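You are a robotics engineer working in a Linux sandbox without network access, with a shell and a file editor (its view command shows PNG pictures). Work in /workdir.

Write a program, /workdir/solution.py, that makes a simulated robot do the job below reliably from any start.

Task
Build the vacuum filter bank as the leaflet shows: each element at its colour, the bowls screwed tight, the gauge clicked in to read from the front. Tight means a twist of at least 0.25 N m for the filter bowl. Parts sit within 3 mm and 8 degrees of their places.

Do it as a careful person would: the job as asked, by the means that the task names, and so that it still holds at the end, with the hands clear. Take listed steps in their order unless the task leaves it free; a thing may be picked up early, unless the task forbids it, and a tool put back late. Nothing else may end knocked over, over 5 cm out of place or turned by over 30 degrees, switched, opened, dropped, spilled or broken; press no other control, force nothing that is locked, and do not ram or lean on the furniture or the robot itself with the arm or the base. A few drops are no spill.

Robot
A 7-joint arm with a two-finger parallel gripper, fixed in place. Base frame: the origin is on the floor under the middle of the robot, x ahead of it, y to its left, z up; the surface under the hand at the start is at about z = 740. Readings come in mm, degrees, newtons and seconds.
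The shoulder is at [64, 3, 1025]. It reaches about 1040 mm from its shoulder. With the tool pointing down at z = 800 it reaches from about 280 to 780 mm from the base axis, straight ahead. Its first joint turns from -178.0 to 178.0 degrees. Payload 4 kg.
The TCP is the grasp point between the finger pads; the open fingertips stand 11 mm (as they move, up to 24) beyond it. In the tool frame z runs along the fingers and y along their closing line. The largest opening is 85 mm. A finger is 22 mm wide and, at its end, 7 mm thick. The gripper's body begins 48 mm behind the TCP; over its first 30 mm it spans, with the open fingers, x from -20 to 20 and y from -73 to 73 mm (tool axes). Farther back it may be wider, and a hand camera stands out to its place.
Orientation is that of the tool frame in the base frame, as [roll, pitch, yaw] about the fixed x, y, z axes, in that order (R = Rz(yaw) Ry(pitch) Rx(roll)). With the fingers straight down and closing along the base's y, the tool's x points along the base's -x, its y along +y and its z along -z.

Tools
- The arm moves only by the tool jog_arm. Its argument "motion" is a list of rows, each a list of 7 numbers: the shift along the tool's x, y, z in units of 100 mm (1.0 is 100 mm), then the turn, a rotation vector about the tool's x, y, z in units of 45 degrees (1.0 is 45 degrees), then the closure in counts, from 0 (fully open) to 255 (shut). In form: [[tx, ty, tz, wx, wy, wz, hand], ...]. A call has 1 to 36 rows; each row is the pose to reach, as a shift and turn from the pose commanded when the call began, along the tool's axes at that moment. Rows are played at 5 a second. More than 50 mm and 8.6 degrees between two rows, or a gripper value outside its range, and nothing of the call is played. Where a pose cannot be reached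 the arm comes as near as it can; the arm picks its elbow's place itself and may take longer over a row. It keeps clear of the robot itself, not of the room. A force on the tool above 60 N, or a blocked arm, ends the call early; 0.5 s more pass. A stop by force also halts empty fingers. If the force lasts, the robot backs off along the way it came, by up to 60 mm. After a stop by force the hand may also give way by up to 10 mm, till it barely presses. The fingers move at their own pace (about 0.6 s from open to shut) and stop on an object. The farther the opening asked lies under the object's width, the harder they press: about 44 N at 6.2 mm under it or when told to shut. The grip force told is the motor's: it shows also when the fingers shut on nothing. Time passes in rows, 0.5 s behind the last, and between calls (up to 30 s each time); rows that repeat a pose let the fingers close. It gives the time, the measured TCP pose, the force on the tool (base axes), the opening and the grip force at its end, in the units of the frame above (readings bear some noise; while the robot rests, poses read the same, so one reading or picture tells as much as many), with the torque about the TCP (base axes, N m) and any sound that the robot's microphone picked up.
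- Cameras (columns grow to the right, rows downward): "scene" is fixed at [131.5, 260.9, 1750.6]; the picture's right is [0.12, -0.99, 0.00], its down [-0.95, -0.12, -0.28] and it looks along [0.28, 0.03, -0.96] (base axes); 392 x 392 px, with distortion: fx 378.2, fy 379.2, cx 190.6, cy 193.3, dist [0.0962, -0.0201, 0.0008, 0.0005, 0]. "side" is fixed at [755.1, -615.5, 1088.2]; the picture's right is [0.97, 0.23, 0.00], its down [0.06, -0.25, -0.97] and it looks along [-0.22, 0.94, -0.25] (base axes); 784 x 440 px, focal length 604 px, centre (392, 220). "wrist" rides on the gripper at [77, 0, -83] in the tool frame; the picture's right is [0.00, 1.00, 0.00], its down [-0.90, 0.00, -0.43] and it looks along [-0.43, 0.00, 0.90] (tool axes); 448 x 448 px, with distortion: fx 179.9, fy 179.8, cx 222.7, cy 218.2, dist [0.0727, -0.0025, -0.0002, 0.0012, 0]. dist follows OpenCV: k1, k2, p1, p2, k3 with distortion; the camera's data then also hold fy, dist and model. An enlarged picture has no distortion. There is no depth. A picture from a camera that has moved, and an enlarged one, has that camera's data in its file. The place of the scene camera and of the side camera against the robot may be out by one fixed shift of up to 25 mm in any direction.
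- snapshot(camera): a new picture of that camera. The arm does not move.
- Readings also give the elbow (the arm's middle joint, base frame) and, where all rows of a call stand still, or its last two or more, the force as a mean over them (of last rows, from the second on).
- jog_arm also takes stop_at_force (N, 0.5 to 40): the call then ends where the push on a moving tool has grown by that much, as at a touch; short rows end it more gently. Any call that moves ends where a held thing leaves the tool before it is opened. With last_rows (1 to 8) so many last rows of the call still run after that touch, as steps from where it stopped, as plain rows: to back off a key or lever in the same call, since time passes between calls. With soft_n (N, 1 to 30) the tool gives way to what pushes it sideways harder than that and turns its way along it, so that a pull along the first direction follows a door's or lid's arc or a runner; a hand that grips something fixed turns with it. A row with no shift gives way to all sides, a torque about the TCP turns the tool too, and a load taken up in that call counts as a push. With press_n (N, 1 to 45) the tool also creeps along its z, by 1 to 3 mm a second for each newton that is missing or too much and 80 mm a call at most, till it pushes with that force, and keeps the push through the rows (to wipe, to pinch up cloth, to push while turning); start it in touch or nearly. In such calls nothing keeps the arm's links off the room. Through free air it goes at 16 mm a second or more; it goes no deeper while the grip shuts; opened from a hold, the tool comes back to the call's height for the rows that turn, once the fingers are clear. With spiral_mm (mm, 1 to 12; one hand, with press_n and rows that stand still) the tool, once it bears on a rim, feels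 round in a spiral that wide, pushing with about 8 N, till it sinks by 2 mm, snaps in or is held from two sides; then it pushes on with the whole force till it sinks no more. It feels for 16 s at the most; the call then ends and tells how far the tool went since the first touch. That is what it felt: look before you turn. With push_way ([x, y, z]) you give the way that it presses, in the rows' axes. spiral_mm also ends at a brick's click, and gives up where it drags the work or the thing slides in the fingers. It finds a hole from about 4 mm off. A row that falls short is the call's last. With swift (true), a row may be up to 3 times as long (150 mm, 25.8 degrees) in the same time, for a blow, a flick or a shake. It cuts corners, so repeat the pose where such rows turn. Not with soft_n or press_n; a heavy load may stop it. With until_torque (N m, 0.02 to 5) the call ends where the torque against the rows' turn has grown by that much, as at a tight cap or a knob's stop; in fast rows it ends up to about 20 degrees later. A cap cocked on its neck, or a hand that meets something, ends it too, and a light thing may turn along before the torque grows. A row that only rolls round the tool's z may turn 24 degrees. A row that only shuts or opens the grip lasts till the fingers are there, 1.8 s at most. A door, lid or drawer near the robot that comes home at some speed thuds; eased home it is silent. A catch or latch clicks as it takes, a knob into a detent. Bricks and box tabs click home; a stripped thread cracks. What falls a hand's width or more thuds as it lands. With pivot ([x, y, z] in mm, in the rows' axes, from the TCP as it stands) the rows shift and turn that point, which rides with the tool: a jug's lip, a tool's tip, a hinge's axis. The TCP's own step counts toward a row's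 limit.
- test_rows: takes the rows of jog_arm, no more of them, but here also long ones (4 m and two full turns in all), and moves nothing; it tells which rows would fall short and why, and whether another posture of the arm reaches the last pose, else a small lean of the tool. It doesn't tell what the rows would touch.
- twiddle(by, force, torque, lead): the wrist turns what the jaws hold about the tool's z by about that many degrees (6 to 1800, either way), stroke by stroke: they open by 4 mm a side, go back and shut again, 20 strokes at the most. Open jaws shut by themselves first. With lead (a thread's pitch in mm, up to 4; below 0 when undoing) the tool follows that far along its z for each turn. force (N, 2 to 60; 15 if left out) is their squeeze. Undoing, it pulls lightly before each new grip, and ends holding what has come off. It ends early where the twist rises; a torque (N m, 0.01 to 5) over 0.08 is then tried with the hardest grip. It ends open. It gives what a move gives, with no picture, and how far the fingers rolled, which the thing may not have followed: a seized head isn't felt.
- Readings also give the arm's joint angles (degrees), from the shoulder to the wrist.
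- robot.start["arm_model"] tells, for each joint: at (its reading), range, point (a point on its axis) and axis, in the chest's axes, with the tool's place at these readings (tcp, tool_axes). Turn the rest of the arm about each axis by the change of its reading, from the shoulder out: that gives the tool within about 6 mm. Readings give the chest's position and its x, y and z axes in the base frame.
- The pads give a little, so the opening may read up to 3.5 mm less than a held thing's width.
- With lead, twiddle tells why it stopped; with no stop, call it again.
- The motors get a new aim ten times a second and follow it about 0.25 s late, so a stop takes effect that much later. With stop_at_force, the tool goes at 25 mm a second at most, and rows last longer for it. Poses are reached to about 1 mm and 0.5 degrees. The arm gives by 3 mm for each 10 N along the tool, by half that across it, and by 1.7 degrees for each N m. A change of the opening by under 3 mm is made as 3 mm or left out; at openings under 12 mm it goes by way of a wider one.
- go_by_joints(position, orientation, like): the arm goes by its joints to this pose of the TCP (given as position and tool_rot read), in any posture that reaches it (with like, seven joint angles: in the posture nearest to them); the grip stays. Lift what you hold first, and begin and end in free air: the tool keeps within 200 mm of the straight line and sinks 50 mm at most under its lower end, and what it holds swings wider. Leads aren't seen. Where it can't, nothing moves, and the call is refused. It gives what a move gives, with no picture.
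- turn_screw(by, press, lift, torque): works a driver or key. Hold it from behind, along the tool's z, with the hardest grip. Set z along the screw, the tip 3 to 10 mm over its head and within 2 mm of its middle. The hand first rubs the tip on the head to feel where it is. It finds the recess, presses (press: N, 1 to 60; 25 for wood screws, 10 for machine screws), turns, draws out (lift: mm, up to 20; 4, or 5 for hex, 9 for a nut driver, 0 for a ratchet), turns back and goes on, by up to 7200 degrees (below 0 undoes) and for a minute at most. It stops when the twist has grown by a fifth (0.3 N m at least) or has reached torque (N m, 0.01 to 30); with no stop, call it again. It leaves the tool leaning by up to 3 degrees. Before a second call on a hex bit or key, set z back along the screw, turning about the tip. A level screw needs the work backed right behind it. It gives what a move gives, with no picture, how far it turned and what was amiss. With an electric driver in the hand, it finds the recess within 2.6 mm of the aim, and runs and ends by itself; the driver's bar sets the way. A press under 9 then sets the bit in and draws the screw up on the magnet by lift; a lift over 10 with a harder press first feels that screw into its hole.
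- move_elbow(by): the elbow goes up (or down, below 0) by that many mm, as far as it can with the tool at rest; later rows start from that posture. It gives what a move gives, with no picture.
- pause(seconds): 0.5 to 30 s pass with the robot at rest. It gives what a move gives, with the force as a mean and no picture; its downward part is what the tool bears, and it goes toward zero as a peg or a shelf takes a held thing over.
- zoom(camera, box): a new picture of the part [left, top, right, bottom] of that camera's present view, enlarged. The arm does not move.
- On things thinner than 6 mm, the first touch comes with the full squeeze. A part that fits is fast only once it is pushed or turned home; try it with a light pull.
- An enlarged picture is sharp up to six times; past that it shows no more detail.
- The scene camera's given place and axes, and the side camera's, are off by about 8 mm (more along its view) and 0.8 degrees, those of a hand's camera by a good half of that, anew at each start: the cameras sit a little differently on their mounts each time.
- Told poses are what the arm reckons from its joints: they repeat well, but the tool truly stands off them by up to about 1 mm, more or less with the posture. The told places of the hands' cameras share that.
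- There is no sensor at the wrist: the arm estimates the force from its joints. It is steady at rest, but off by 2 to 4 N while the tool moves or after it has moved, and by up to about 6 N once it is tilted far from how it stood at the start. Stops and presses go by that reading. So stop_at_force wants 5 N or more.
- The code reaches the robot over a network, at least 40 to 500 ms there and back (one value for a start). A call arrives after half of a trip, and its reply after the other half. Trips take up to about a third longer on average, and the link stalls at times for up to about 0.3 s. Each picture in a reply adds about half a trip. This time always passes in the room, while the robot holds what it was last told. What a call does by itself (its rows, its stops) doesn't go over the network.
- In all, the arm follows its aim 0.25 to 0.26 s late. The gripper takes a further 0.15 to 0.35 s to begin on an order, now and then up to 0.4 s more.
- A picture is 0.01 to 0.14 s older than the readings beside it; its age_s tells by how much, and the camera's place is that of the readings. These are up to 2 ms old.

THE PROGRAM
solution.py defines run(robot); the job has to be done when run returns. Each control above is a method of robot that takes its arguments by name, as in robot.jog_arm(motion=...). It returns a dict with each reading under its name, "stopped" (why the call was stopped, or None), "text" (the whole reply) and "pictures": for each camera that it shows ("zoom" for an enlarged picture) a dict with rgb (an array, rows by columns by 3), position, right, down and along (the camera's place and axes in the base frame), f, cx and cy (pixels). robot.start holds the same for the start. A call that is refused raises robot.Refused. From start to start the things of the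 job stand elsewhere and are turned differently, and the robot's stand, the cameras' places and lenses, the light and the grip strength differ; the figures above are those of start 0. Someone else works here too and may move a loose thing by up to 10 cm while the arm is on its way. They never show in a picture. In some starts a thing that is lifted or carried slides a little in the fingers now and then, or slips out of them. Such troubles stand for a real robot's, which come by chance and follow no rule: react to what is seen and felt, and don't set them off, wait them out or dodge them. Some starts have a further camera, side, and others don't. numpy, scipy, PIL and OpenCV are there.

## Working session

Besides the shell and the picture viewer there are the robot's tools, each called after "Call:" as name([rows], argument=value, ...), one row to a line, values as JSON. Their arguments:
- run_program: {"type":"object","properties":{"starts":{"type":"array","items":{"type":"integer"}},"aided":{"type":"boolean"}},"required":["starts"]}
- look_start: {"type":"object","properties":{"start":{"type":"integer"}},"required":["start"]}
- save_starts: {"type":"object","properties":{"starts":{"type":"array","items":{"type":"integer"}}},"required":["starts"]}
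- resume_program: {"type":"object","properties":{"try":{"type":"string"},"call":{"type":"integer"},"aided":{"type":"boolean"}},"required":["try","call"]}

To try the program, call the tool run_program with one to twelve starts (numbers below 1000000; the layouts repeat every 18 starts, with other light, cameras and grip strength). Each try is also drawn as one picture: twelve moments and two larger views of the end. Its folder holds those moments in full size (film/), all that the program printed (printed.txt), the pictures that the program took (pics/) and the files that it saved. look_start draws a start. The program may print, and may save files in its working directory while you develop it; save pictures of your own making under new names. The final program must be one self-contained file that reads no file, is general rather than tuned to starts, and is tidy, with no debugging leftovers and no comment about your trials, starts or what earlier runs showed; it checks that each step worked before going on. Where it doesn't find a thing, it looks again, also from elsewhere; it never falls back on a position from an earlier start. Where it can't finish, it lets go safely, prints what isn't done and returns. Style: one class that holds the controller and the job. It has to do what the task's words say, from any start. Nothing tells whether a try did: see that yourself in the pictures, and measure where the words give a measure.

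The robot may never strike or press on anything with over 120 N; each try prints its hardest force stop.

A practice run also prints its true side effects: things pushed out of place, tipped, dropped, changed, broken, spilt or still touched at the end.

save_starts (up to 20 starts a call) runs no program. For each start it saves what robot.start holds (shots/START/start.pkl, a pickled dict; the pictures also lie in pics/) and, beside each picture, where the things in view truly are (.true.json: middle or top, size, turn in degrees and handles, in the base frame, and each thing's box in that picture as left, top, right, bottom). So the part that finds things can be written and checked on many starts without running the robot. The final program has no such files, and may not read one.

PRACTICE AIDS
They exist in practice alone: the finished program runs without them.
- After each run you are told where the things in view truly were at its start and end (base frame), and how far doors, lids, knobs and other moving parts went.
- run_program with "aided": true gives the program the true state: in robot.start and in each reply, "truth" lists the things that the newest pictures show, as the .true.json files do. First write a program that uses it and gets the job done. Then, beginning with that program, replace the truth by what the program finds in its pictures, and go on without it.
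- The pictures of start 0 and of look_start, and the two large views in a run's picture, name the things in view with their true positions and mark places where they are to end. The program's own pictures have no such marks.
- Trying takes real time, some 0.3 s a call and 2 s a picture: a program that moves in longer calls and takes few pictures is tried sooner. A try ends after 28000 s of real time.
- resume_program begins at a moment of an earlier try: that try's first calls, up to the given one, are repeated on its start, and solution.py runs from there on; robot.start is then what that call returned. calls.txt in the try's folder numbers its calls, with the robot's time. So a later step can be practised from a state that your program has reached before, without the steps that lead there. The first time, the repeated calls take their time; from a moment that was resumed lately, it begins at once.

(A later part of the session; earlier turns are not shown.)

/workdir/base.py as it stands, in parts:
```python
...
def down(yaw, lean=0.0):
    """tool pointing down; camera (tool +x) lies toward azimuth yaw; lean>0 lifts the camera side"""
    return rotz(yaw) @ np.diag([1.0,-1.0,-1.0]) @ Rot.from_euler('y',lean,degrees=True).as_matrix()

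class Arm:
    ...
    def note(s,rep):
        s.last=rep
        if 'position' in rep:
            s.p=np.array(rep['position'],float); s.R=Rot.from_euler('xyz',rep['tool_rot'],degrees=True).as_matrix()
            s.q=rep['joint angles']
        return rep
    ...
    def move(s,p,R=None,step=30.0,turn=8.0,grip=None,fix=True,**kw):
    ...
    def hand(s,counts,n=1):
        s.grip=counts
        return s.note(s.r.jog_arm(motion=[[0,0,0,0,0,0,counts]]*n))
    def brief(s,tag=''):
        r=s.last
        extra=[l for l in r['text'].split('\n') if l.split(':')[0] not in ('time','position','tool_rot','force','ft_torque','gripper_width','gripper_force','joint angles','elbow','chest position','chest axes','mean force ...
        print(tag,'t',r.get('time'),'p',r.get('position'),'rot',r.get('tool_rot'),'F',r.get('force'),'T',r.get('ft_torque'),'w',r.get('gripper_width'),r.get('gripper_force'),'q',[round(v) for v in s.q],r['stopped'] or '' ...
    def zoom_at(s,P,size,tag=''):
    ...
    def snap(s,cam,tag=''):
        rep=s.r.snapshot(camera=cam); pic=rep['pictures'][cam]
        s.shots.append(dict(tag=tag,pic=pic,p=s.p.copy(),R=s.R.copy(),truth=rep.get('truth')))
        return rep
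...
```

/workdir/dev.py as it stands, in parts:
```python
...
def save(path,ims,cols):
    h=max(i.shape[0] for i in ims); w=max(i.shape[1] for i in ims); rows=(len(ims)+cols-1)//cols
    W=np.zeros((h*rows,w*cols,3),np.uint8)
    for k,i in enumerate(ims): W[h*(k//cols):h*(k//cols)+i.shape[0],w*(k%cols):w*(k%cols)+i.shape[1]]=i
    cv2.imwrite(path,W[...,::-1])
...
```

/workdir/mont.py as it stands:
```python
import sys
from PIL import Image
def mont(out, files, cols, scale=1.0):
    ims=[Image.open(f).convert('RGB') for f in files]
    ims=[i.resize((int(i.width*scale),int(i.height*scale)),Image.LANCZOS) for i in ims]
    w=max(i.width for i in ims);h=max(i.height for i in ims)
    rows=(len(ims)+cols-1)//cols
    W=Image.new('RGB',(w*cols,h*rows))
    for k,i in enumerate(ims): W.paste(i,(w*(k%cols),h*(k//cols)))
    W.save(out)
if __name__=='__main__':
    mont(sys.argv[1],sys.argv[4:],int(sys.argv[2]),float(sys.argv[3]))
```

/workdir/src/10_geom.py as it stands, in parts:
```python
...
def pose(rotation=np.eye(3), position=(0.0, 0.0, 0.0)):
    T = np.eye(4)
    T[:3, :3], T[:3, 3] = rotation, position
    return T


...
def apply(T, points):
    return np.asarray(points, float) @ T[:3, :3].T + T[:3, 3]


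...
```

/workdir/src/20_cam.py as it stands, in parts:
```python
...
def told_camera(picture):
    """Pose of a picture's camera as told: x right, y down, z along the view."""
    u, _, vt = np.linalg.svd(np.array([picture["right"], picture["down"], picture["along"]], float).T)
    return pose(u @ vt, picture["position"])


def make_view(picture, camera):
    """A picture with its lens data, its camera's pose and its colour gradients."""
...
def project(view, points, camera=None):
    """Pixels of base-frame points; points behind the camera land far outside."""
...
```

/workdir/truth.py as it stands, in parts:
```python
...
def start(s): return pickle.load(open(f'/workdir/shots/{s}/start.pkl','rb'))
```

View /workdir/v/a.png

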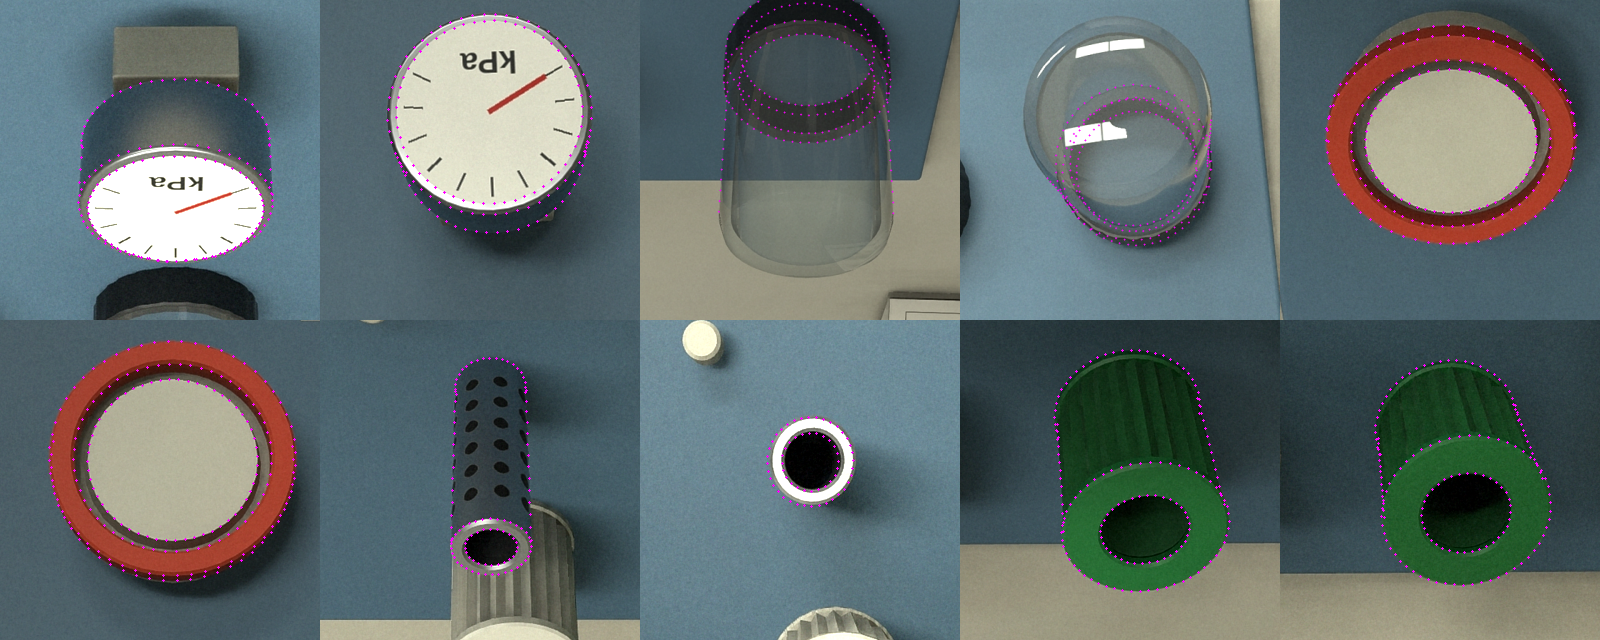

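```bash
cd /workdir
cat > exp1.py <<'E'
def run(robot):
    a=Arm(robot)
    a.note(robot.go_by_joints(position=[450,0,950],orientation=[180,0,0],like=[0,20,0,100,0,60,0])); a.brief('j')
    cp=np.array([450,0,950.]); cR=down(0)
    def go(p,R=None,step=30,still=2,tag='',**kw):
        nonlocal cp,cR
        R=cR if R is None else R; p=np.array(p,float)
        d=cR.T@(p-cp); w=Rot.from_matrix(cR.T@R).as_rotvec(degrees=True)
        n=max(1,int(math.ceil(max(np.linalg.norm(d)/step,np.linalg.norm(w)/8))))
        rows=[[*(d*k/n/100),*(w*k/n/45),a.grip] for k in range(1,n+1)]
        r=a.note(robot.jog_arm(motion=[[float(v) for v in r] for r in rows+rows[-1:]*still],**kw)); cp,cR=p,R
        print(tag,p,'e',np.round(a.p-cp,1),np.round(Rot.from_matrix(a.R@cR.T).as_rotvec(degrees=True),2),'F',r['force'],'Tz',r['ft_torque'][2],[round(v) for v in a.q],r['time'],r['stopped'] or '')
    go([450,0,950],tag='still'); go([450,0,950],still=10,tag='still')
    go([450,-90,900],down(-90),still=0); go(cp,still=0); go(cp,still=4); go(cp,still=20)
    for z in (880,870,860,855): go([450,-90,z],tag='dn')
    for x in (450.5,451,451.5,451,450.5,450): go([x,-90,855],tag='x')
    for y in (-89.5,-89,-88.5,-89,-89.5,-90): go([450,y,855],tag='y')
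    go([450,-90,845],tag='dn',stop_at_force=8)
    go([450,-90,900],tag='up'); go([450,-90,850],tag='dn',stop_at_force=6,step=3)
    go([450,-90,900],tag='up');
    go([382,135,850],down(90)); go([382,135,830]);
    a.hand(70); a.brief()
    go([382,135,777.5],stop_at_force=8)
    for c in (100,110,120,140):
        a.hand(70,2); a.hand(c,3); a.brief('c%d'%c); a.zoom_at([382,135,761],80)
    a.hand(70,2); a.hand(105,3); a.brief('105'); go([382,135,830]); a.zoom_at([382,135,814],80); a.brief()
    go([382,135,778]); a.hand(70,2); go([382,135,830]);  a.zoom_at([382,135,761],80)
    a.save()
E
cat base.py exp1.py > solution.py
```

```text
(no output)
```

Call:
run_program(starts=[10])

```text
start 10: the program ran to its end; ended at 88 s after 51 calls; force stops 0; side effects: none; picture: runs/007_start10/film.png
truly, at the start (base frame, mm): filter manifold middle [447.0, -92.0, 770.0], turned -95.0 degrees; seal ring middle [382.0, 305.0, 760.0], turned 90.0 degrees; core tube middle [330.0, 304.0, 773.0], turned 171.0 degrees; white filter element middle [512.0, 167.0, 769.0], turned 44.0 degrees; seal ring middle [382.0, 220.0, 760.0], turned 90.0 degrees; core tube middle [456.0, 220.0, 773.0], turned 90.0 degrees; yellow filter element middle [531.0, 340.0, 769.0], turned 50.0 degrees; seal ring middle [382.0, 135.0, 760.0], turned 90.0 degrees; core tube middle [630.0, 66.0, 765.0], turned 76.0 degrees; green filter element middle [528.0, 220.0, 769.0], turned 90.0 degrees; filter bowl middle [503.0, -315.0, 782.0], turned 90.0 degrees; filter bowl middle [503.0, -400.0, 782.0], turned 90.0 degrees; filter bowl middle [503.0, -485.0, 782.0], turned 90.0 degrees; vacuum gauge middle [398.0, -400.0, 768.0], turned -90.0 degrees; parts board middle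 [448.0, 220.0, 750.0], turned -90.0 degrees; leaflet middle [783.0, -86.0, 873.0], turned -87.0 degrees
truly, at the end (base frame, mm): filter manifold middle [447.0, -92.0, 770.0], turned -95.0 degrees; seal ring middle [382.0, 305.0, 760.0], turned 90.0 degrees; core tube middle [330.0, 304.0, 773.0], turned 171.0 degrees; white filter element middle [512.0, 167.0, 769.0], turned 44.0 degrees; seal ring middle [382.0, 220.0, 760.0], turned 90.0 degrees; core tube middle [456.0, 220.0, 773.0], turned 90.0 degrees; yellow filter element middle [531.0, 340.0, 769.0], turned 50.0 degrees; seal ring middle [381.0, 135.0, 760.0], turned 90.0 degrees; core tube middle [630.0, 66.0, 765.0], turned 76.0 degrees; green filter element middle [528.0, 220.0, 769.0], turned 90.0 degrees; filter bowl middle [503.0, -315.0, 782.0], turned 90.0 degrees; filter bowl middle [503.0, -400.0, 782.0], turned 90.0 degrees; filter bowl middle [503.0, -485.0, 782.0], turned 90.0 degrees; vacuum gauge middle [398.0, -400.0, 768.0], turned -90.0 degrees; parts board middle [448.0, 220.0, 750.0], turned -90.0 degrees
8, 112, -12, 43, -64] 43.0 
dn [450. -90. 845.] e [-0.4  0.   0.1] [0.2 0.1 0.3] F [0.0, -1.5, 0.2] Tz 0.02 [-1, 29, 18, 112, -13, 41, -64] 44.5 
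up [450. -90. 900.] e [-0.1 -0.4  0.3] [0.2 0.  0.3] F [1.3, 0.6, 2.6] Tz 0.01 [1, 23, 20, 108, -10, 50, -66] 46.0 
dn [450. -90. 850.] e [-0.2  0.1 -0.3] [0.2 0.1 0.3] F [2.2, -1.0, -0.8] Tz -0.15 [0, 28, 18, 112, -13, 42, -64] 50.5 
up [450. -90. 900.] e [ 0.1 -0.5  0.4] [0.2 0.  0.3] F [-0.2, -1.6, -0.4] Tz 0.08 [1, 23, 20, 108, -10, 50, -66] 52.0 
 [382. 135. 850.] e [-0.4 -0.1  0.2] [-0.3  0.1  0.1] F [0.0, 1.5, 2.9] Tz 0.01 [2, 26, -28, 120, 19, 39, 48] 57.8 
 [382. 135. 830.] e [-0.7 -0.1  0. ] [-0.3  0.1 -0. ] F [1.8, 0.2, 0.6] Tz -0.01 [4, 28, -26, 121, 21, 35, 46] 59.1 
 t 60.4 p [381.4, 134.9, 830.1] rot [-179.9, 0.3, 90.0] F [1.6, 0.4, 0.5] T [0.03, 0.24, 0.0] w 62.3 0.2 q [4, 28, -26, 121, 21, 35, 46]  
 [382.  135.  777.5] e [-0.2  0.1 -0.6] [-0.3  0.1 -0. ] F [0.1, 1.1, 0.4] Tz -0.01 [9, 35, -19, 124, 27, 25, 41] 63.6 
c100 t 66.4 p [381.9, 135.1, 777.0] rot [-179.9, 0.3, 90.0] F [0.0, 1.1, 0.6] T [-0.14, 0.05, -0.01] w 52.1 0.0 q [9, 35, -19, 124, 27, 25, 41]  
c110 t 70.0 p [381.9, 135.1, 777.1] rot [-179.9, 0.3, 90.0] F [0.0, 1.0, 0.5] T [-0.13, 0.05, -0.01] w 52.1 14.1 q [8, 35, -19, 124, 27, 25, 41]  
c120 t 73.6 p [381.9, 135.1, 777.3] rot [-179.9, 0.3, 90.0] F [-0.5, 1.1, 0.3] T [-0.13, 0.01, -0.03] w 52.1 28.8 q [8, 35, -19, 124, 27, 25, 41]  
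c140 t 77.1 p [381.9, 135.1, 777.4] rot [-179.9, 0.3, 90.0] F [-1.0, 1.1, 0.9] T [-0.13, -0.06, -0.03] w 52.1 30.2 q [8, 35, -19, 124, 27, 25, 41]  
105 t 80.6 p [381.9, 135.1, 777.4] rot [-179.9, 0.3, 90.0] F [-0.8, 1.2, 0.5] T [-0.12, -0.02, -0.03] w 52.1 5.6 q [8, 35, -19, 124, 27, 25, 41]  
 [382. 135. 830.] e [ 0.2 -0.2 -0.3] [-0.2 -0.2  0. ] F [-0.5, -0.2, 1.7] Tz -0.03 [4, 28, -26, 122, 22, 35, 46] 81.6 stopped in row 3: the held thing left the tool; the commanded pose is now the measured one
 t 81.6 p [382.2, 134.8, 829.7] rot [179.8, 0.2, 90.0] F [-0.5, -0.2, 1.7] T [0.06, -0.17, -0.03] w 50.2 0.0 q [4, 28, -26, 122, 22, 35, 46] stopped in row 3: the held thing left the tool; the commanded pose is now the measured one ['stopped in row 3: the held thing left the tool; the commanded pose is now the measured one']
 [382. 135. 778.] e [ 0.3 -0.3  5.3] [-0.2  0.2  0.2] F [1.1, -3.1, 15.2] Tz 0.12 [8, 34, -21, 124, 27, 26, 41] 83.9 
 [382. 135. 830.] e [-0.2 -0.3 -0.1] [-0.1 -0.   0.3] F [1.7, -0.7, 0.1] Tz 0.13 [3, 28, -26, 122, 22, 35, 46] 87.8
```

```bash
cd /workdir; R=$(ls -d runs/* | tail -1); head -22 $R/printed.txt | cut -c1-150; python3 mont.py v/a.png 6 0.6 $R/pics/*zoom.png
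```

```text
j t 7.0 p [450.3, -0.6, 950.1] rot [179.9, 0.2, 0.0] F [0.5, 1.5, 1.5] T [-0.22, -0.03, 0.09] w 85.1 0.0 q [-2, 17, -2, 105, 1, 58, -1]  
still [450.   0. 950.] e [ 0.3 -0.4  0. ] [-0.1  0.2  0. ] F [0.6, 1.6, 1.4] Tz 0.08 [-2, 17, -2, 105, 1, 58, -1] 8.3 
still [450.   0. 950.] e [ 0.3 -0.4  0. ] [-0.1  0.2  0. ] F [0.6, 1.8, 1.4] Tz 0.08 [-2, 17, -2, 105, 1, 58, -1] 11.3 
 [450. -90. 900.] e [ 0.3 -1.  -0.3] [0.2 0.1 0.1] F [2.1, -1.3, 1.1] Tz 0.12 [1, 23, 20, 108, -10, 50, -66] 14.4 
 [450. -90. 900.] e [ 0.2 -0.7  0. ] [0.2 0.  0.3] F [2.2, -1.3, 1.1] Tz 0.12 [1, 23, 19, 108, -10, 50, -66] 15.3 
 [450. -90. 900.] e [ 0.2 -0.7  0. ] [0.2 0.  0.3] F [2.2, -1.3, 1.1] Tz 0.12 [1, 23, 19, 108, -10, 50, -66] 17.1 
 [450. -90. 900.] e [ 0.2 -0.7  0. ] [0.2 0.  0.3] F [2.2, -1.3, 1.1] Tz 0.12 [1, 23, 19, 108, -10, 50, -66] 22.0 
dn [450. -90. 880.] e [ 0.4 -0.3  0.1] [0.2 0.1 0.3] F [0.4, -0.1, 0.2] Tz 0.07 [0, 25, 19, 110, -11, 47, -66] 23.3 
dn [450. -90. 870.] e [-0.4  0.5  0.2] [0.2 0.1 0.3] F [1.6, 0.8, 1.6] Tz -0.09 [0, 26, 18, 111, -12, 45, -65] 24.6 
dn [450. -90. 860.] e [-0.5  0.1  0. ] [0.2 0.1 0.3] F [1.6, -2.1, 1.3] Tz 0.03 [0, 27, 18, 112, -12, 44, -64] 25.9 
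dn [450. -90. 855.] e [0.2 0.  0.2] [0.2 0.  0.3] F [1.5, 0.9, 1.3] Tz 0.09 [0, 28, 18, 112, -12, 43, -64] 27.2 
x [450.5 -90.  855. ] e [-0.4  0.   0.2] [0.2 0.  0.3] F [1.5, 0.9, 1.2] Tz 0.1 [0, 28, 18, 112, -12, 43, -64] 28.5 
x [451. -90. 855.] e [0.2 0.2 0.4] [0.2 0.1 0.3] F [1.8, 0.6, 1.3] Tz 0.08 [0, 28, 18, 112, -12, 43, -64] 29.8 
x [451.5 -90.  855. ] e [-0.3  0.2  0.4] [0.2 0.  0.3] F [1.6, 0.6, 1.2] Tz 0.09 [0, 28, 18, 112, -12, 43, -64] 31.1 
x [451. -90. 855.] e [0.2 0.2 0.4] [0.2 0.  0.3] F [1.5, 0.7, 1.2] Tz 0.08 [0, 28, 18, 112, -12, 43, -64] 32.5 
x [450.5 -90.  855. ] e [-0.4  0.1  0.3] [0.2 0.  0.3] F [2.0, 0.5, 1.8] Tz 0.0 [0, 28, 18, 112, -12, 43, -64] 33.8 
x [450. -90. 855.] e [0.1 0.1 0.2] [0.2 0.  0.3] F [2.0, 0.5, 1.9] Tz 0.0 [0, 28, 18, 112, -12, 43, -64] 35.1 
y [450.  -89.5 855. ] e [ 0.1 -0.4  0.3] [0.2 0.  0.3] F [2.1, 0.3, 1.7] Tz 0.01 [0, 28, 18, 112, -12, 43, -64] 36.5 
y [450. -89. 855.] e [0.1 0.1 0.4] [0.2 0.  0.3] F [2.3, -0.6, 1.6] Tz -0.03 [0, 28, 18, 112, -12, 43, -64] 37.8 
y [450.  -88.5 855. ] e [ 0.1 -0.4  0.3] [0.2 0.  0.3] F [2.3, -0.5, 1.9] Tz -0.04 [0, 28, 18, 112, -12, 43, -64] 39.0 
y [450. -89. 855.] e [0.1 0.1 0.4] [0.2 0.  0.3] F [2.3, -0.7, 1.8] Tz -0.03 [0, 28, 18, 112, -12, 43, -64] 40.4 
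y [450.  -89.5 855. ] e [0.1 0.6 0.4] [0.2 0.  0.3] F [2.3, -0.7, 1.7] Tz -0.03 [0, 28, 18, 112, -12, 43, -64] 41.7 
```

View /workdir/v/a.png

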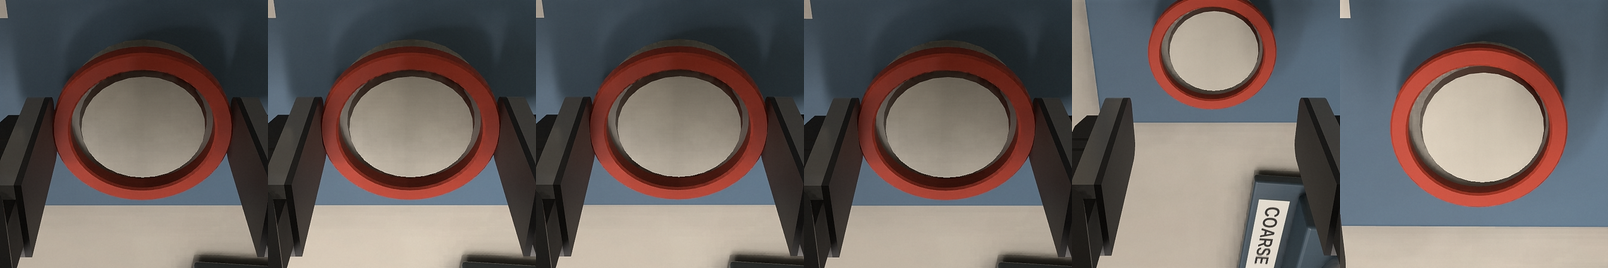

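```bash
cd /workdir
cat > exp1.py <<'E'
def run(robot):
    a=Arm(robot)
    a.note(robot.go_by_joints(position=[480,-100,950],orientation=[180,0,0],like=[0,20,0,100,0,60,0]))
    cam=robot.start['pictures']['side']
    def side(P,size):
        v=np.array(P)-cam['position']; z=v@cam['along']; u=392+604.4*(v@cam['right'])/z; w=220+604.4*(v@cam['down'])/z
        h=size/2/z*604
        rep=robot.zoom(camera='side',box=[int(max(0,u-h*1.78)),int(max(0,w-h)),int(min(784,u+h*1.78)),int(min(440,w+h))]); a.shots.append(dict(pic=rep['pictures']['zoom'],p=a.p,R=a.R,w=a.last['gripper_width']))
    d=np.array(cam['position'])-[480,-100,850]; az=math.degrees(math.atan2(d[1],d[0])); print(az,cam['position'])
    for yaw,g in ((az+90,0),(az,0),(az,95),(az,200)):
        a.move([480,-100,850],down(yaw),grip=g); a.hand(g,3); side([480,-100,940],290); a.snap('wrist'); a.shots[-1]['w']=a.last['gripper_width']
    a.save()
E
cat base.py exp1.py > solution.py
```

```text
(no output)
```

Call:
run_program(starts=[10])

```text
start 10: the program ran to its end; ended at 27 s after 21 calls; force stops 0; side effects: none; picture: runs/008_start10/film.png
truly, at the start (base frame, mm): filter manifold middle [447.0, -92.0, 770.0], turned -95.0 degrees; seal ring middle [382.0, 305.0, 760.0], turned 90.0 degrees; core tube middle [330.0, 304.0, 773.0], turned 171.0 degrees; white filter element middle [512.0, 167.0, 769.0], turned 44.0 degrees; seal ring middle [382.0, 220.0, 760.0], turned 90.0 degrees; core tube middle [456.0, 220.0, 773.0], turned 90.0 degrees; yellow filter element middle [531.0, 340.0, 769.0], turned 50.0 degrees; seal ring middle [382.0, 135.0, 760.0], turned 90.0 degrees; core tube middle [630.0, 66.0, 765.0], turned 76.0 degrees; green filter element middle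 [528.0, 220.0, 769.0], turned 90.0 degrees; filter bowl middle [503.0, -315.0, 782.0], turned 90.0 degrees; filter bowl middle [503.0, -400.0, 782.0], turned 90.0 degrees; filter bowl middle [503.0, -485.0, 782.0], turned 90.0 degrees; vacuum gauge middle [398.0, -400.0, 768.0], turned -90.0 degrees; parts board middle [448.0, 220.0, 750.0], turned -90.0 degrees; leaflet middle [783.0, -86.0, 873.0], turned -87.0 degrees
truly, at the end (base frame, mm): filter manifold middle [447.0, -92.0, 770.0], turned -95.0 degrees; seal ring middle [382.0, 305.0, 760.0], turned 90.0 degrees; core tube middle [330.0, 304.0, 773.0], turned 171.0 degrees; white filter element middle [512.0, 167.0, 769.0], turned 44.0 degrees; seal ring middle [382.0, 220.0, 760.0], turned 90.0 degrees; core tube middle [456.0, 220.0, 773.0], turned 90.0 degrees; yellow filter element middle [531.0, 340.0, 769.0], turned 50.0 degrees; seal ring middle [382.0, 135.0, 760.0], turned 90.0 degrees; core tube middle [630.0, 66.0, 765.0], turned 76.0 degrees; green filter element middle [528.0, 220.0, 769.0], turned 90.0 degrees; filter bowl middle [503.0, -315.0, 782.0], turned 90.0 degrees; filter bowl middle [503.0, -400.0, 782.0], turned 90.0 degrees; filter bowl middle [503.0, -485.0, 782.0], turned 90.0 degrees; vacuum gauge middle [398.0, -400.0, 768.0], turned -90.0 degrees; leaflet middle [783.0, -86.0, 873.0], turned -87.0 degrees; parts board middle [448.0, -400.0, 751.0], turned -90.0 degrees
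-112.49693323826449 [   36.9 -1169.9  1312.4]
```

```bash
cd /workdir; cat > m3.py <<'E'
exec(open('dev.py').read())
R=sorted(glob.glob('runs/*'))[-1]
S=pickle.load(open(R+'/shots.pkl','rb')); ims=[]
for k,s in enumerate(S[::2]):
    v=make_view(s['pic'],told_camera(s['pic'])); T=pose(s['R'],s['p'])
    im=cv2.resize(np.clip(255*(v.rgb/200)**0.55,0,255).astype(np.uint8),None,fx=1.6,fy=1.6,interpolation=cv2.INTER_CUBIC)
    for a in range(-100,121,20):
        for z in range(-220,41,20):
            p=[a,0,z] if k==0 else [0,a,z]
            u=project(v,apply(T,p))*1.6; cv2.circle(im,(int(u[0]),int(u[1])),2,(255,0,0) if a%100==0 and z%100==0 else (0,255,255),-1)
    c=int(project(v,T[:3,3])[0]*1.6); ims.append(im[:,max(0,c-(200 if k else 260)):c+(200 if k else 260)])
cv2.imwrite('v/a.png',np.hstack(ims)[...,::-1])
E
python3 m3.py
```

```text
(no output)
```

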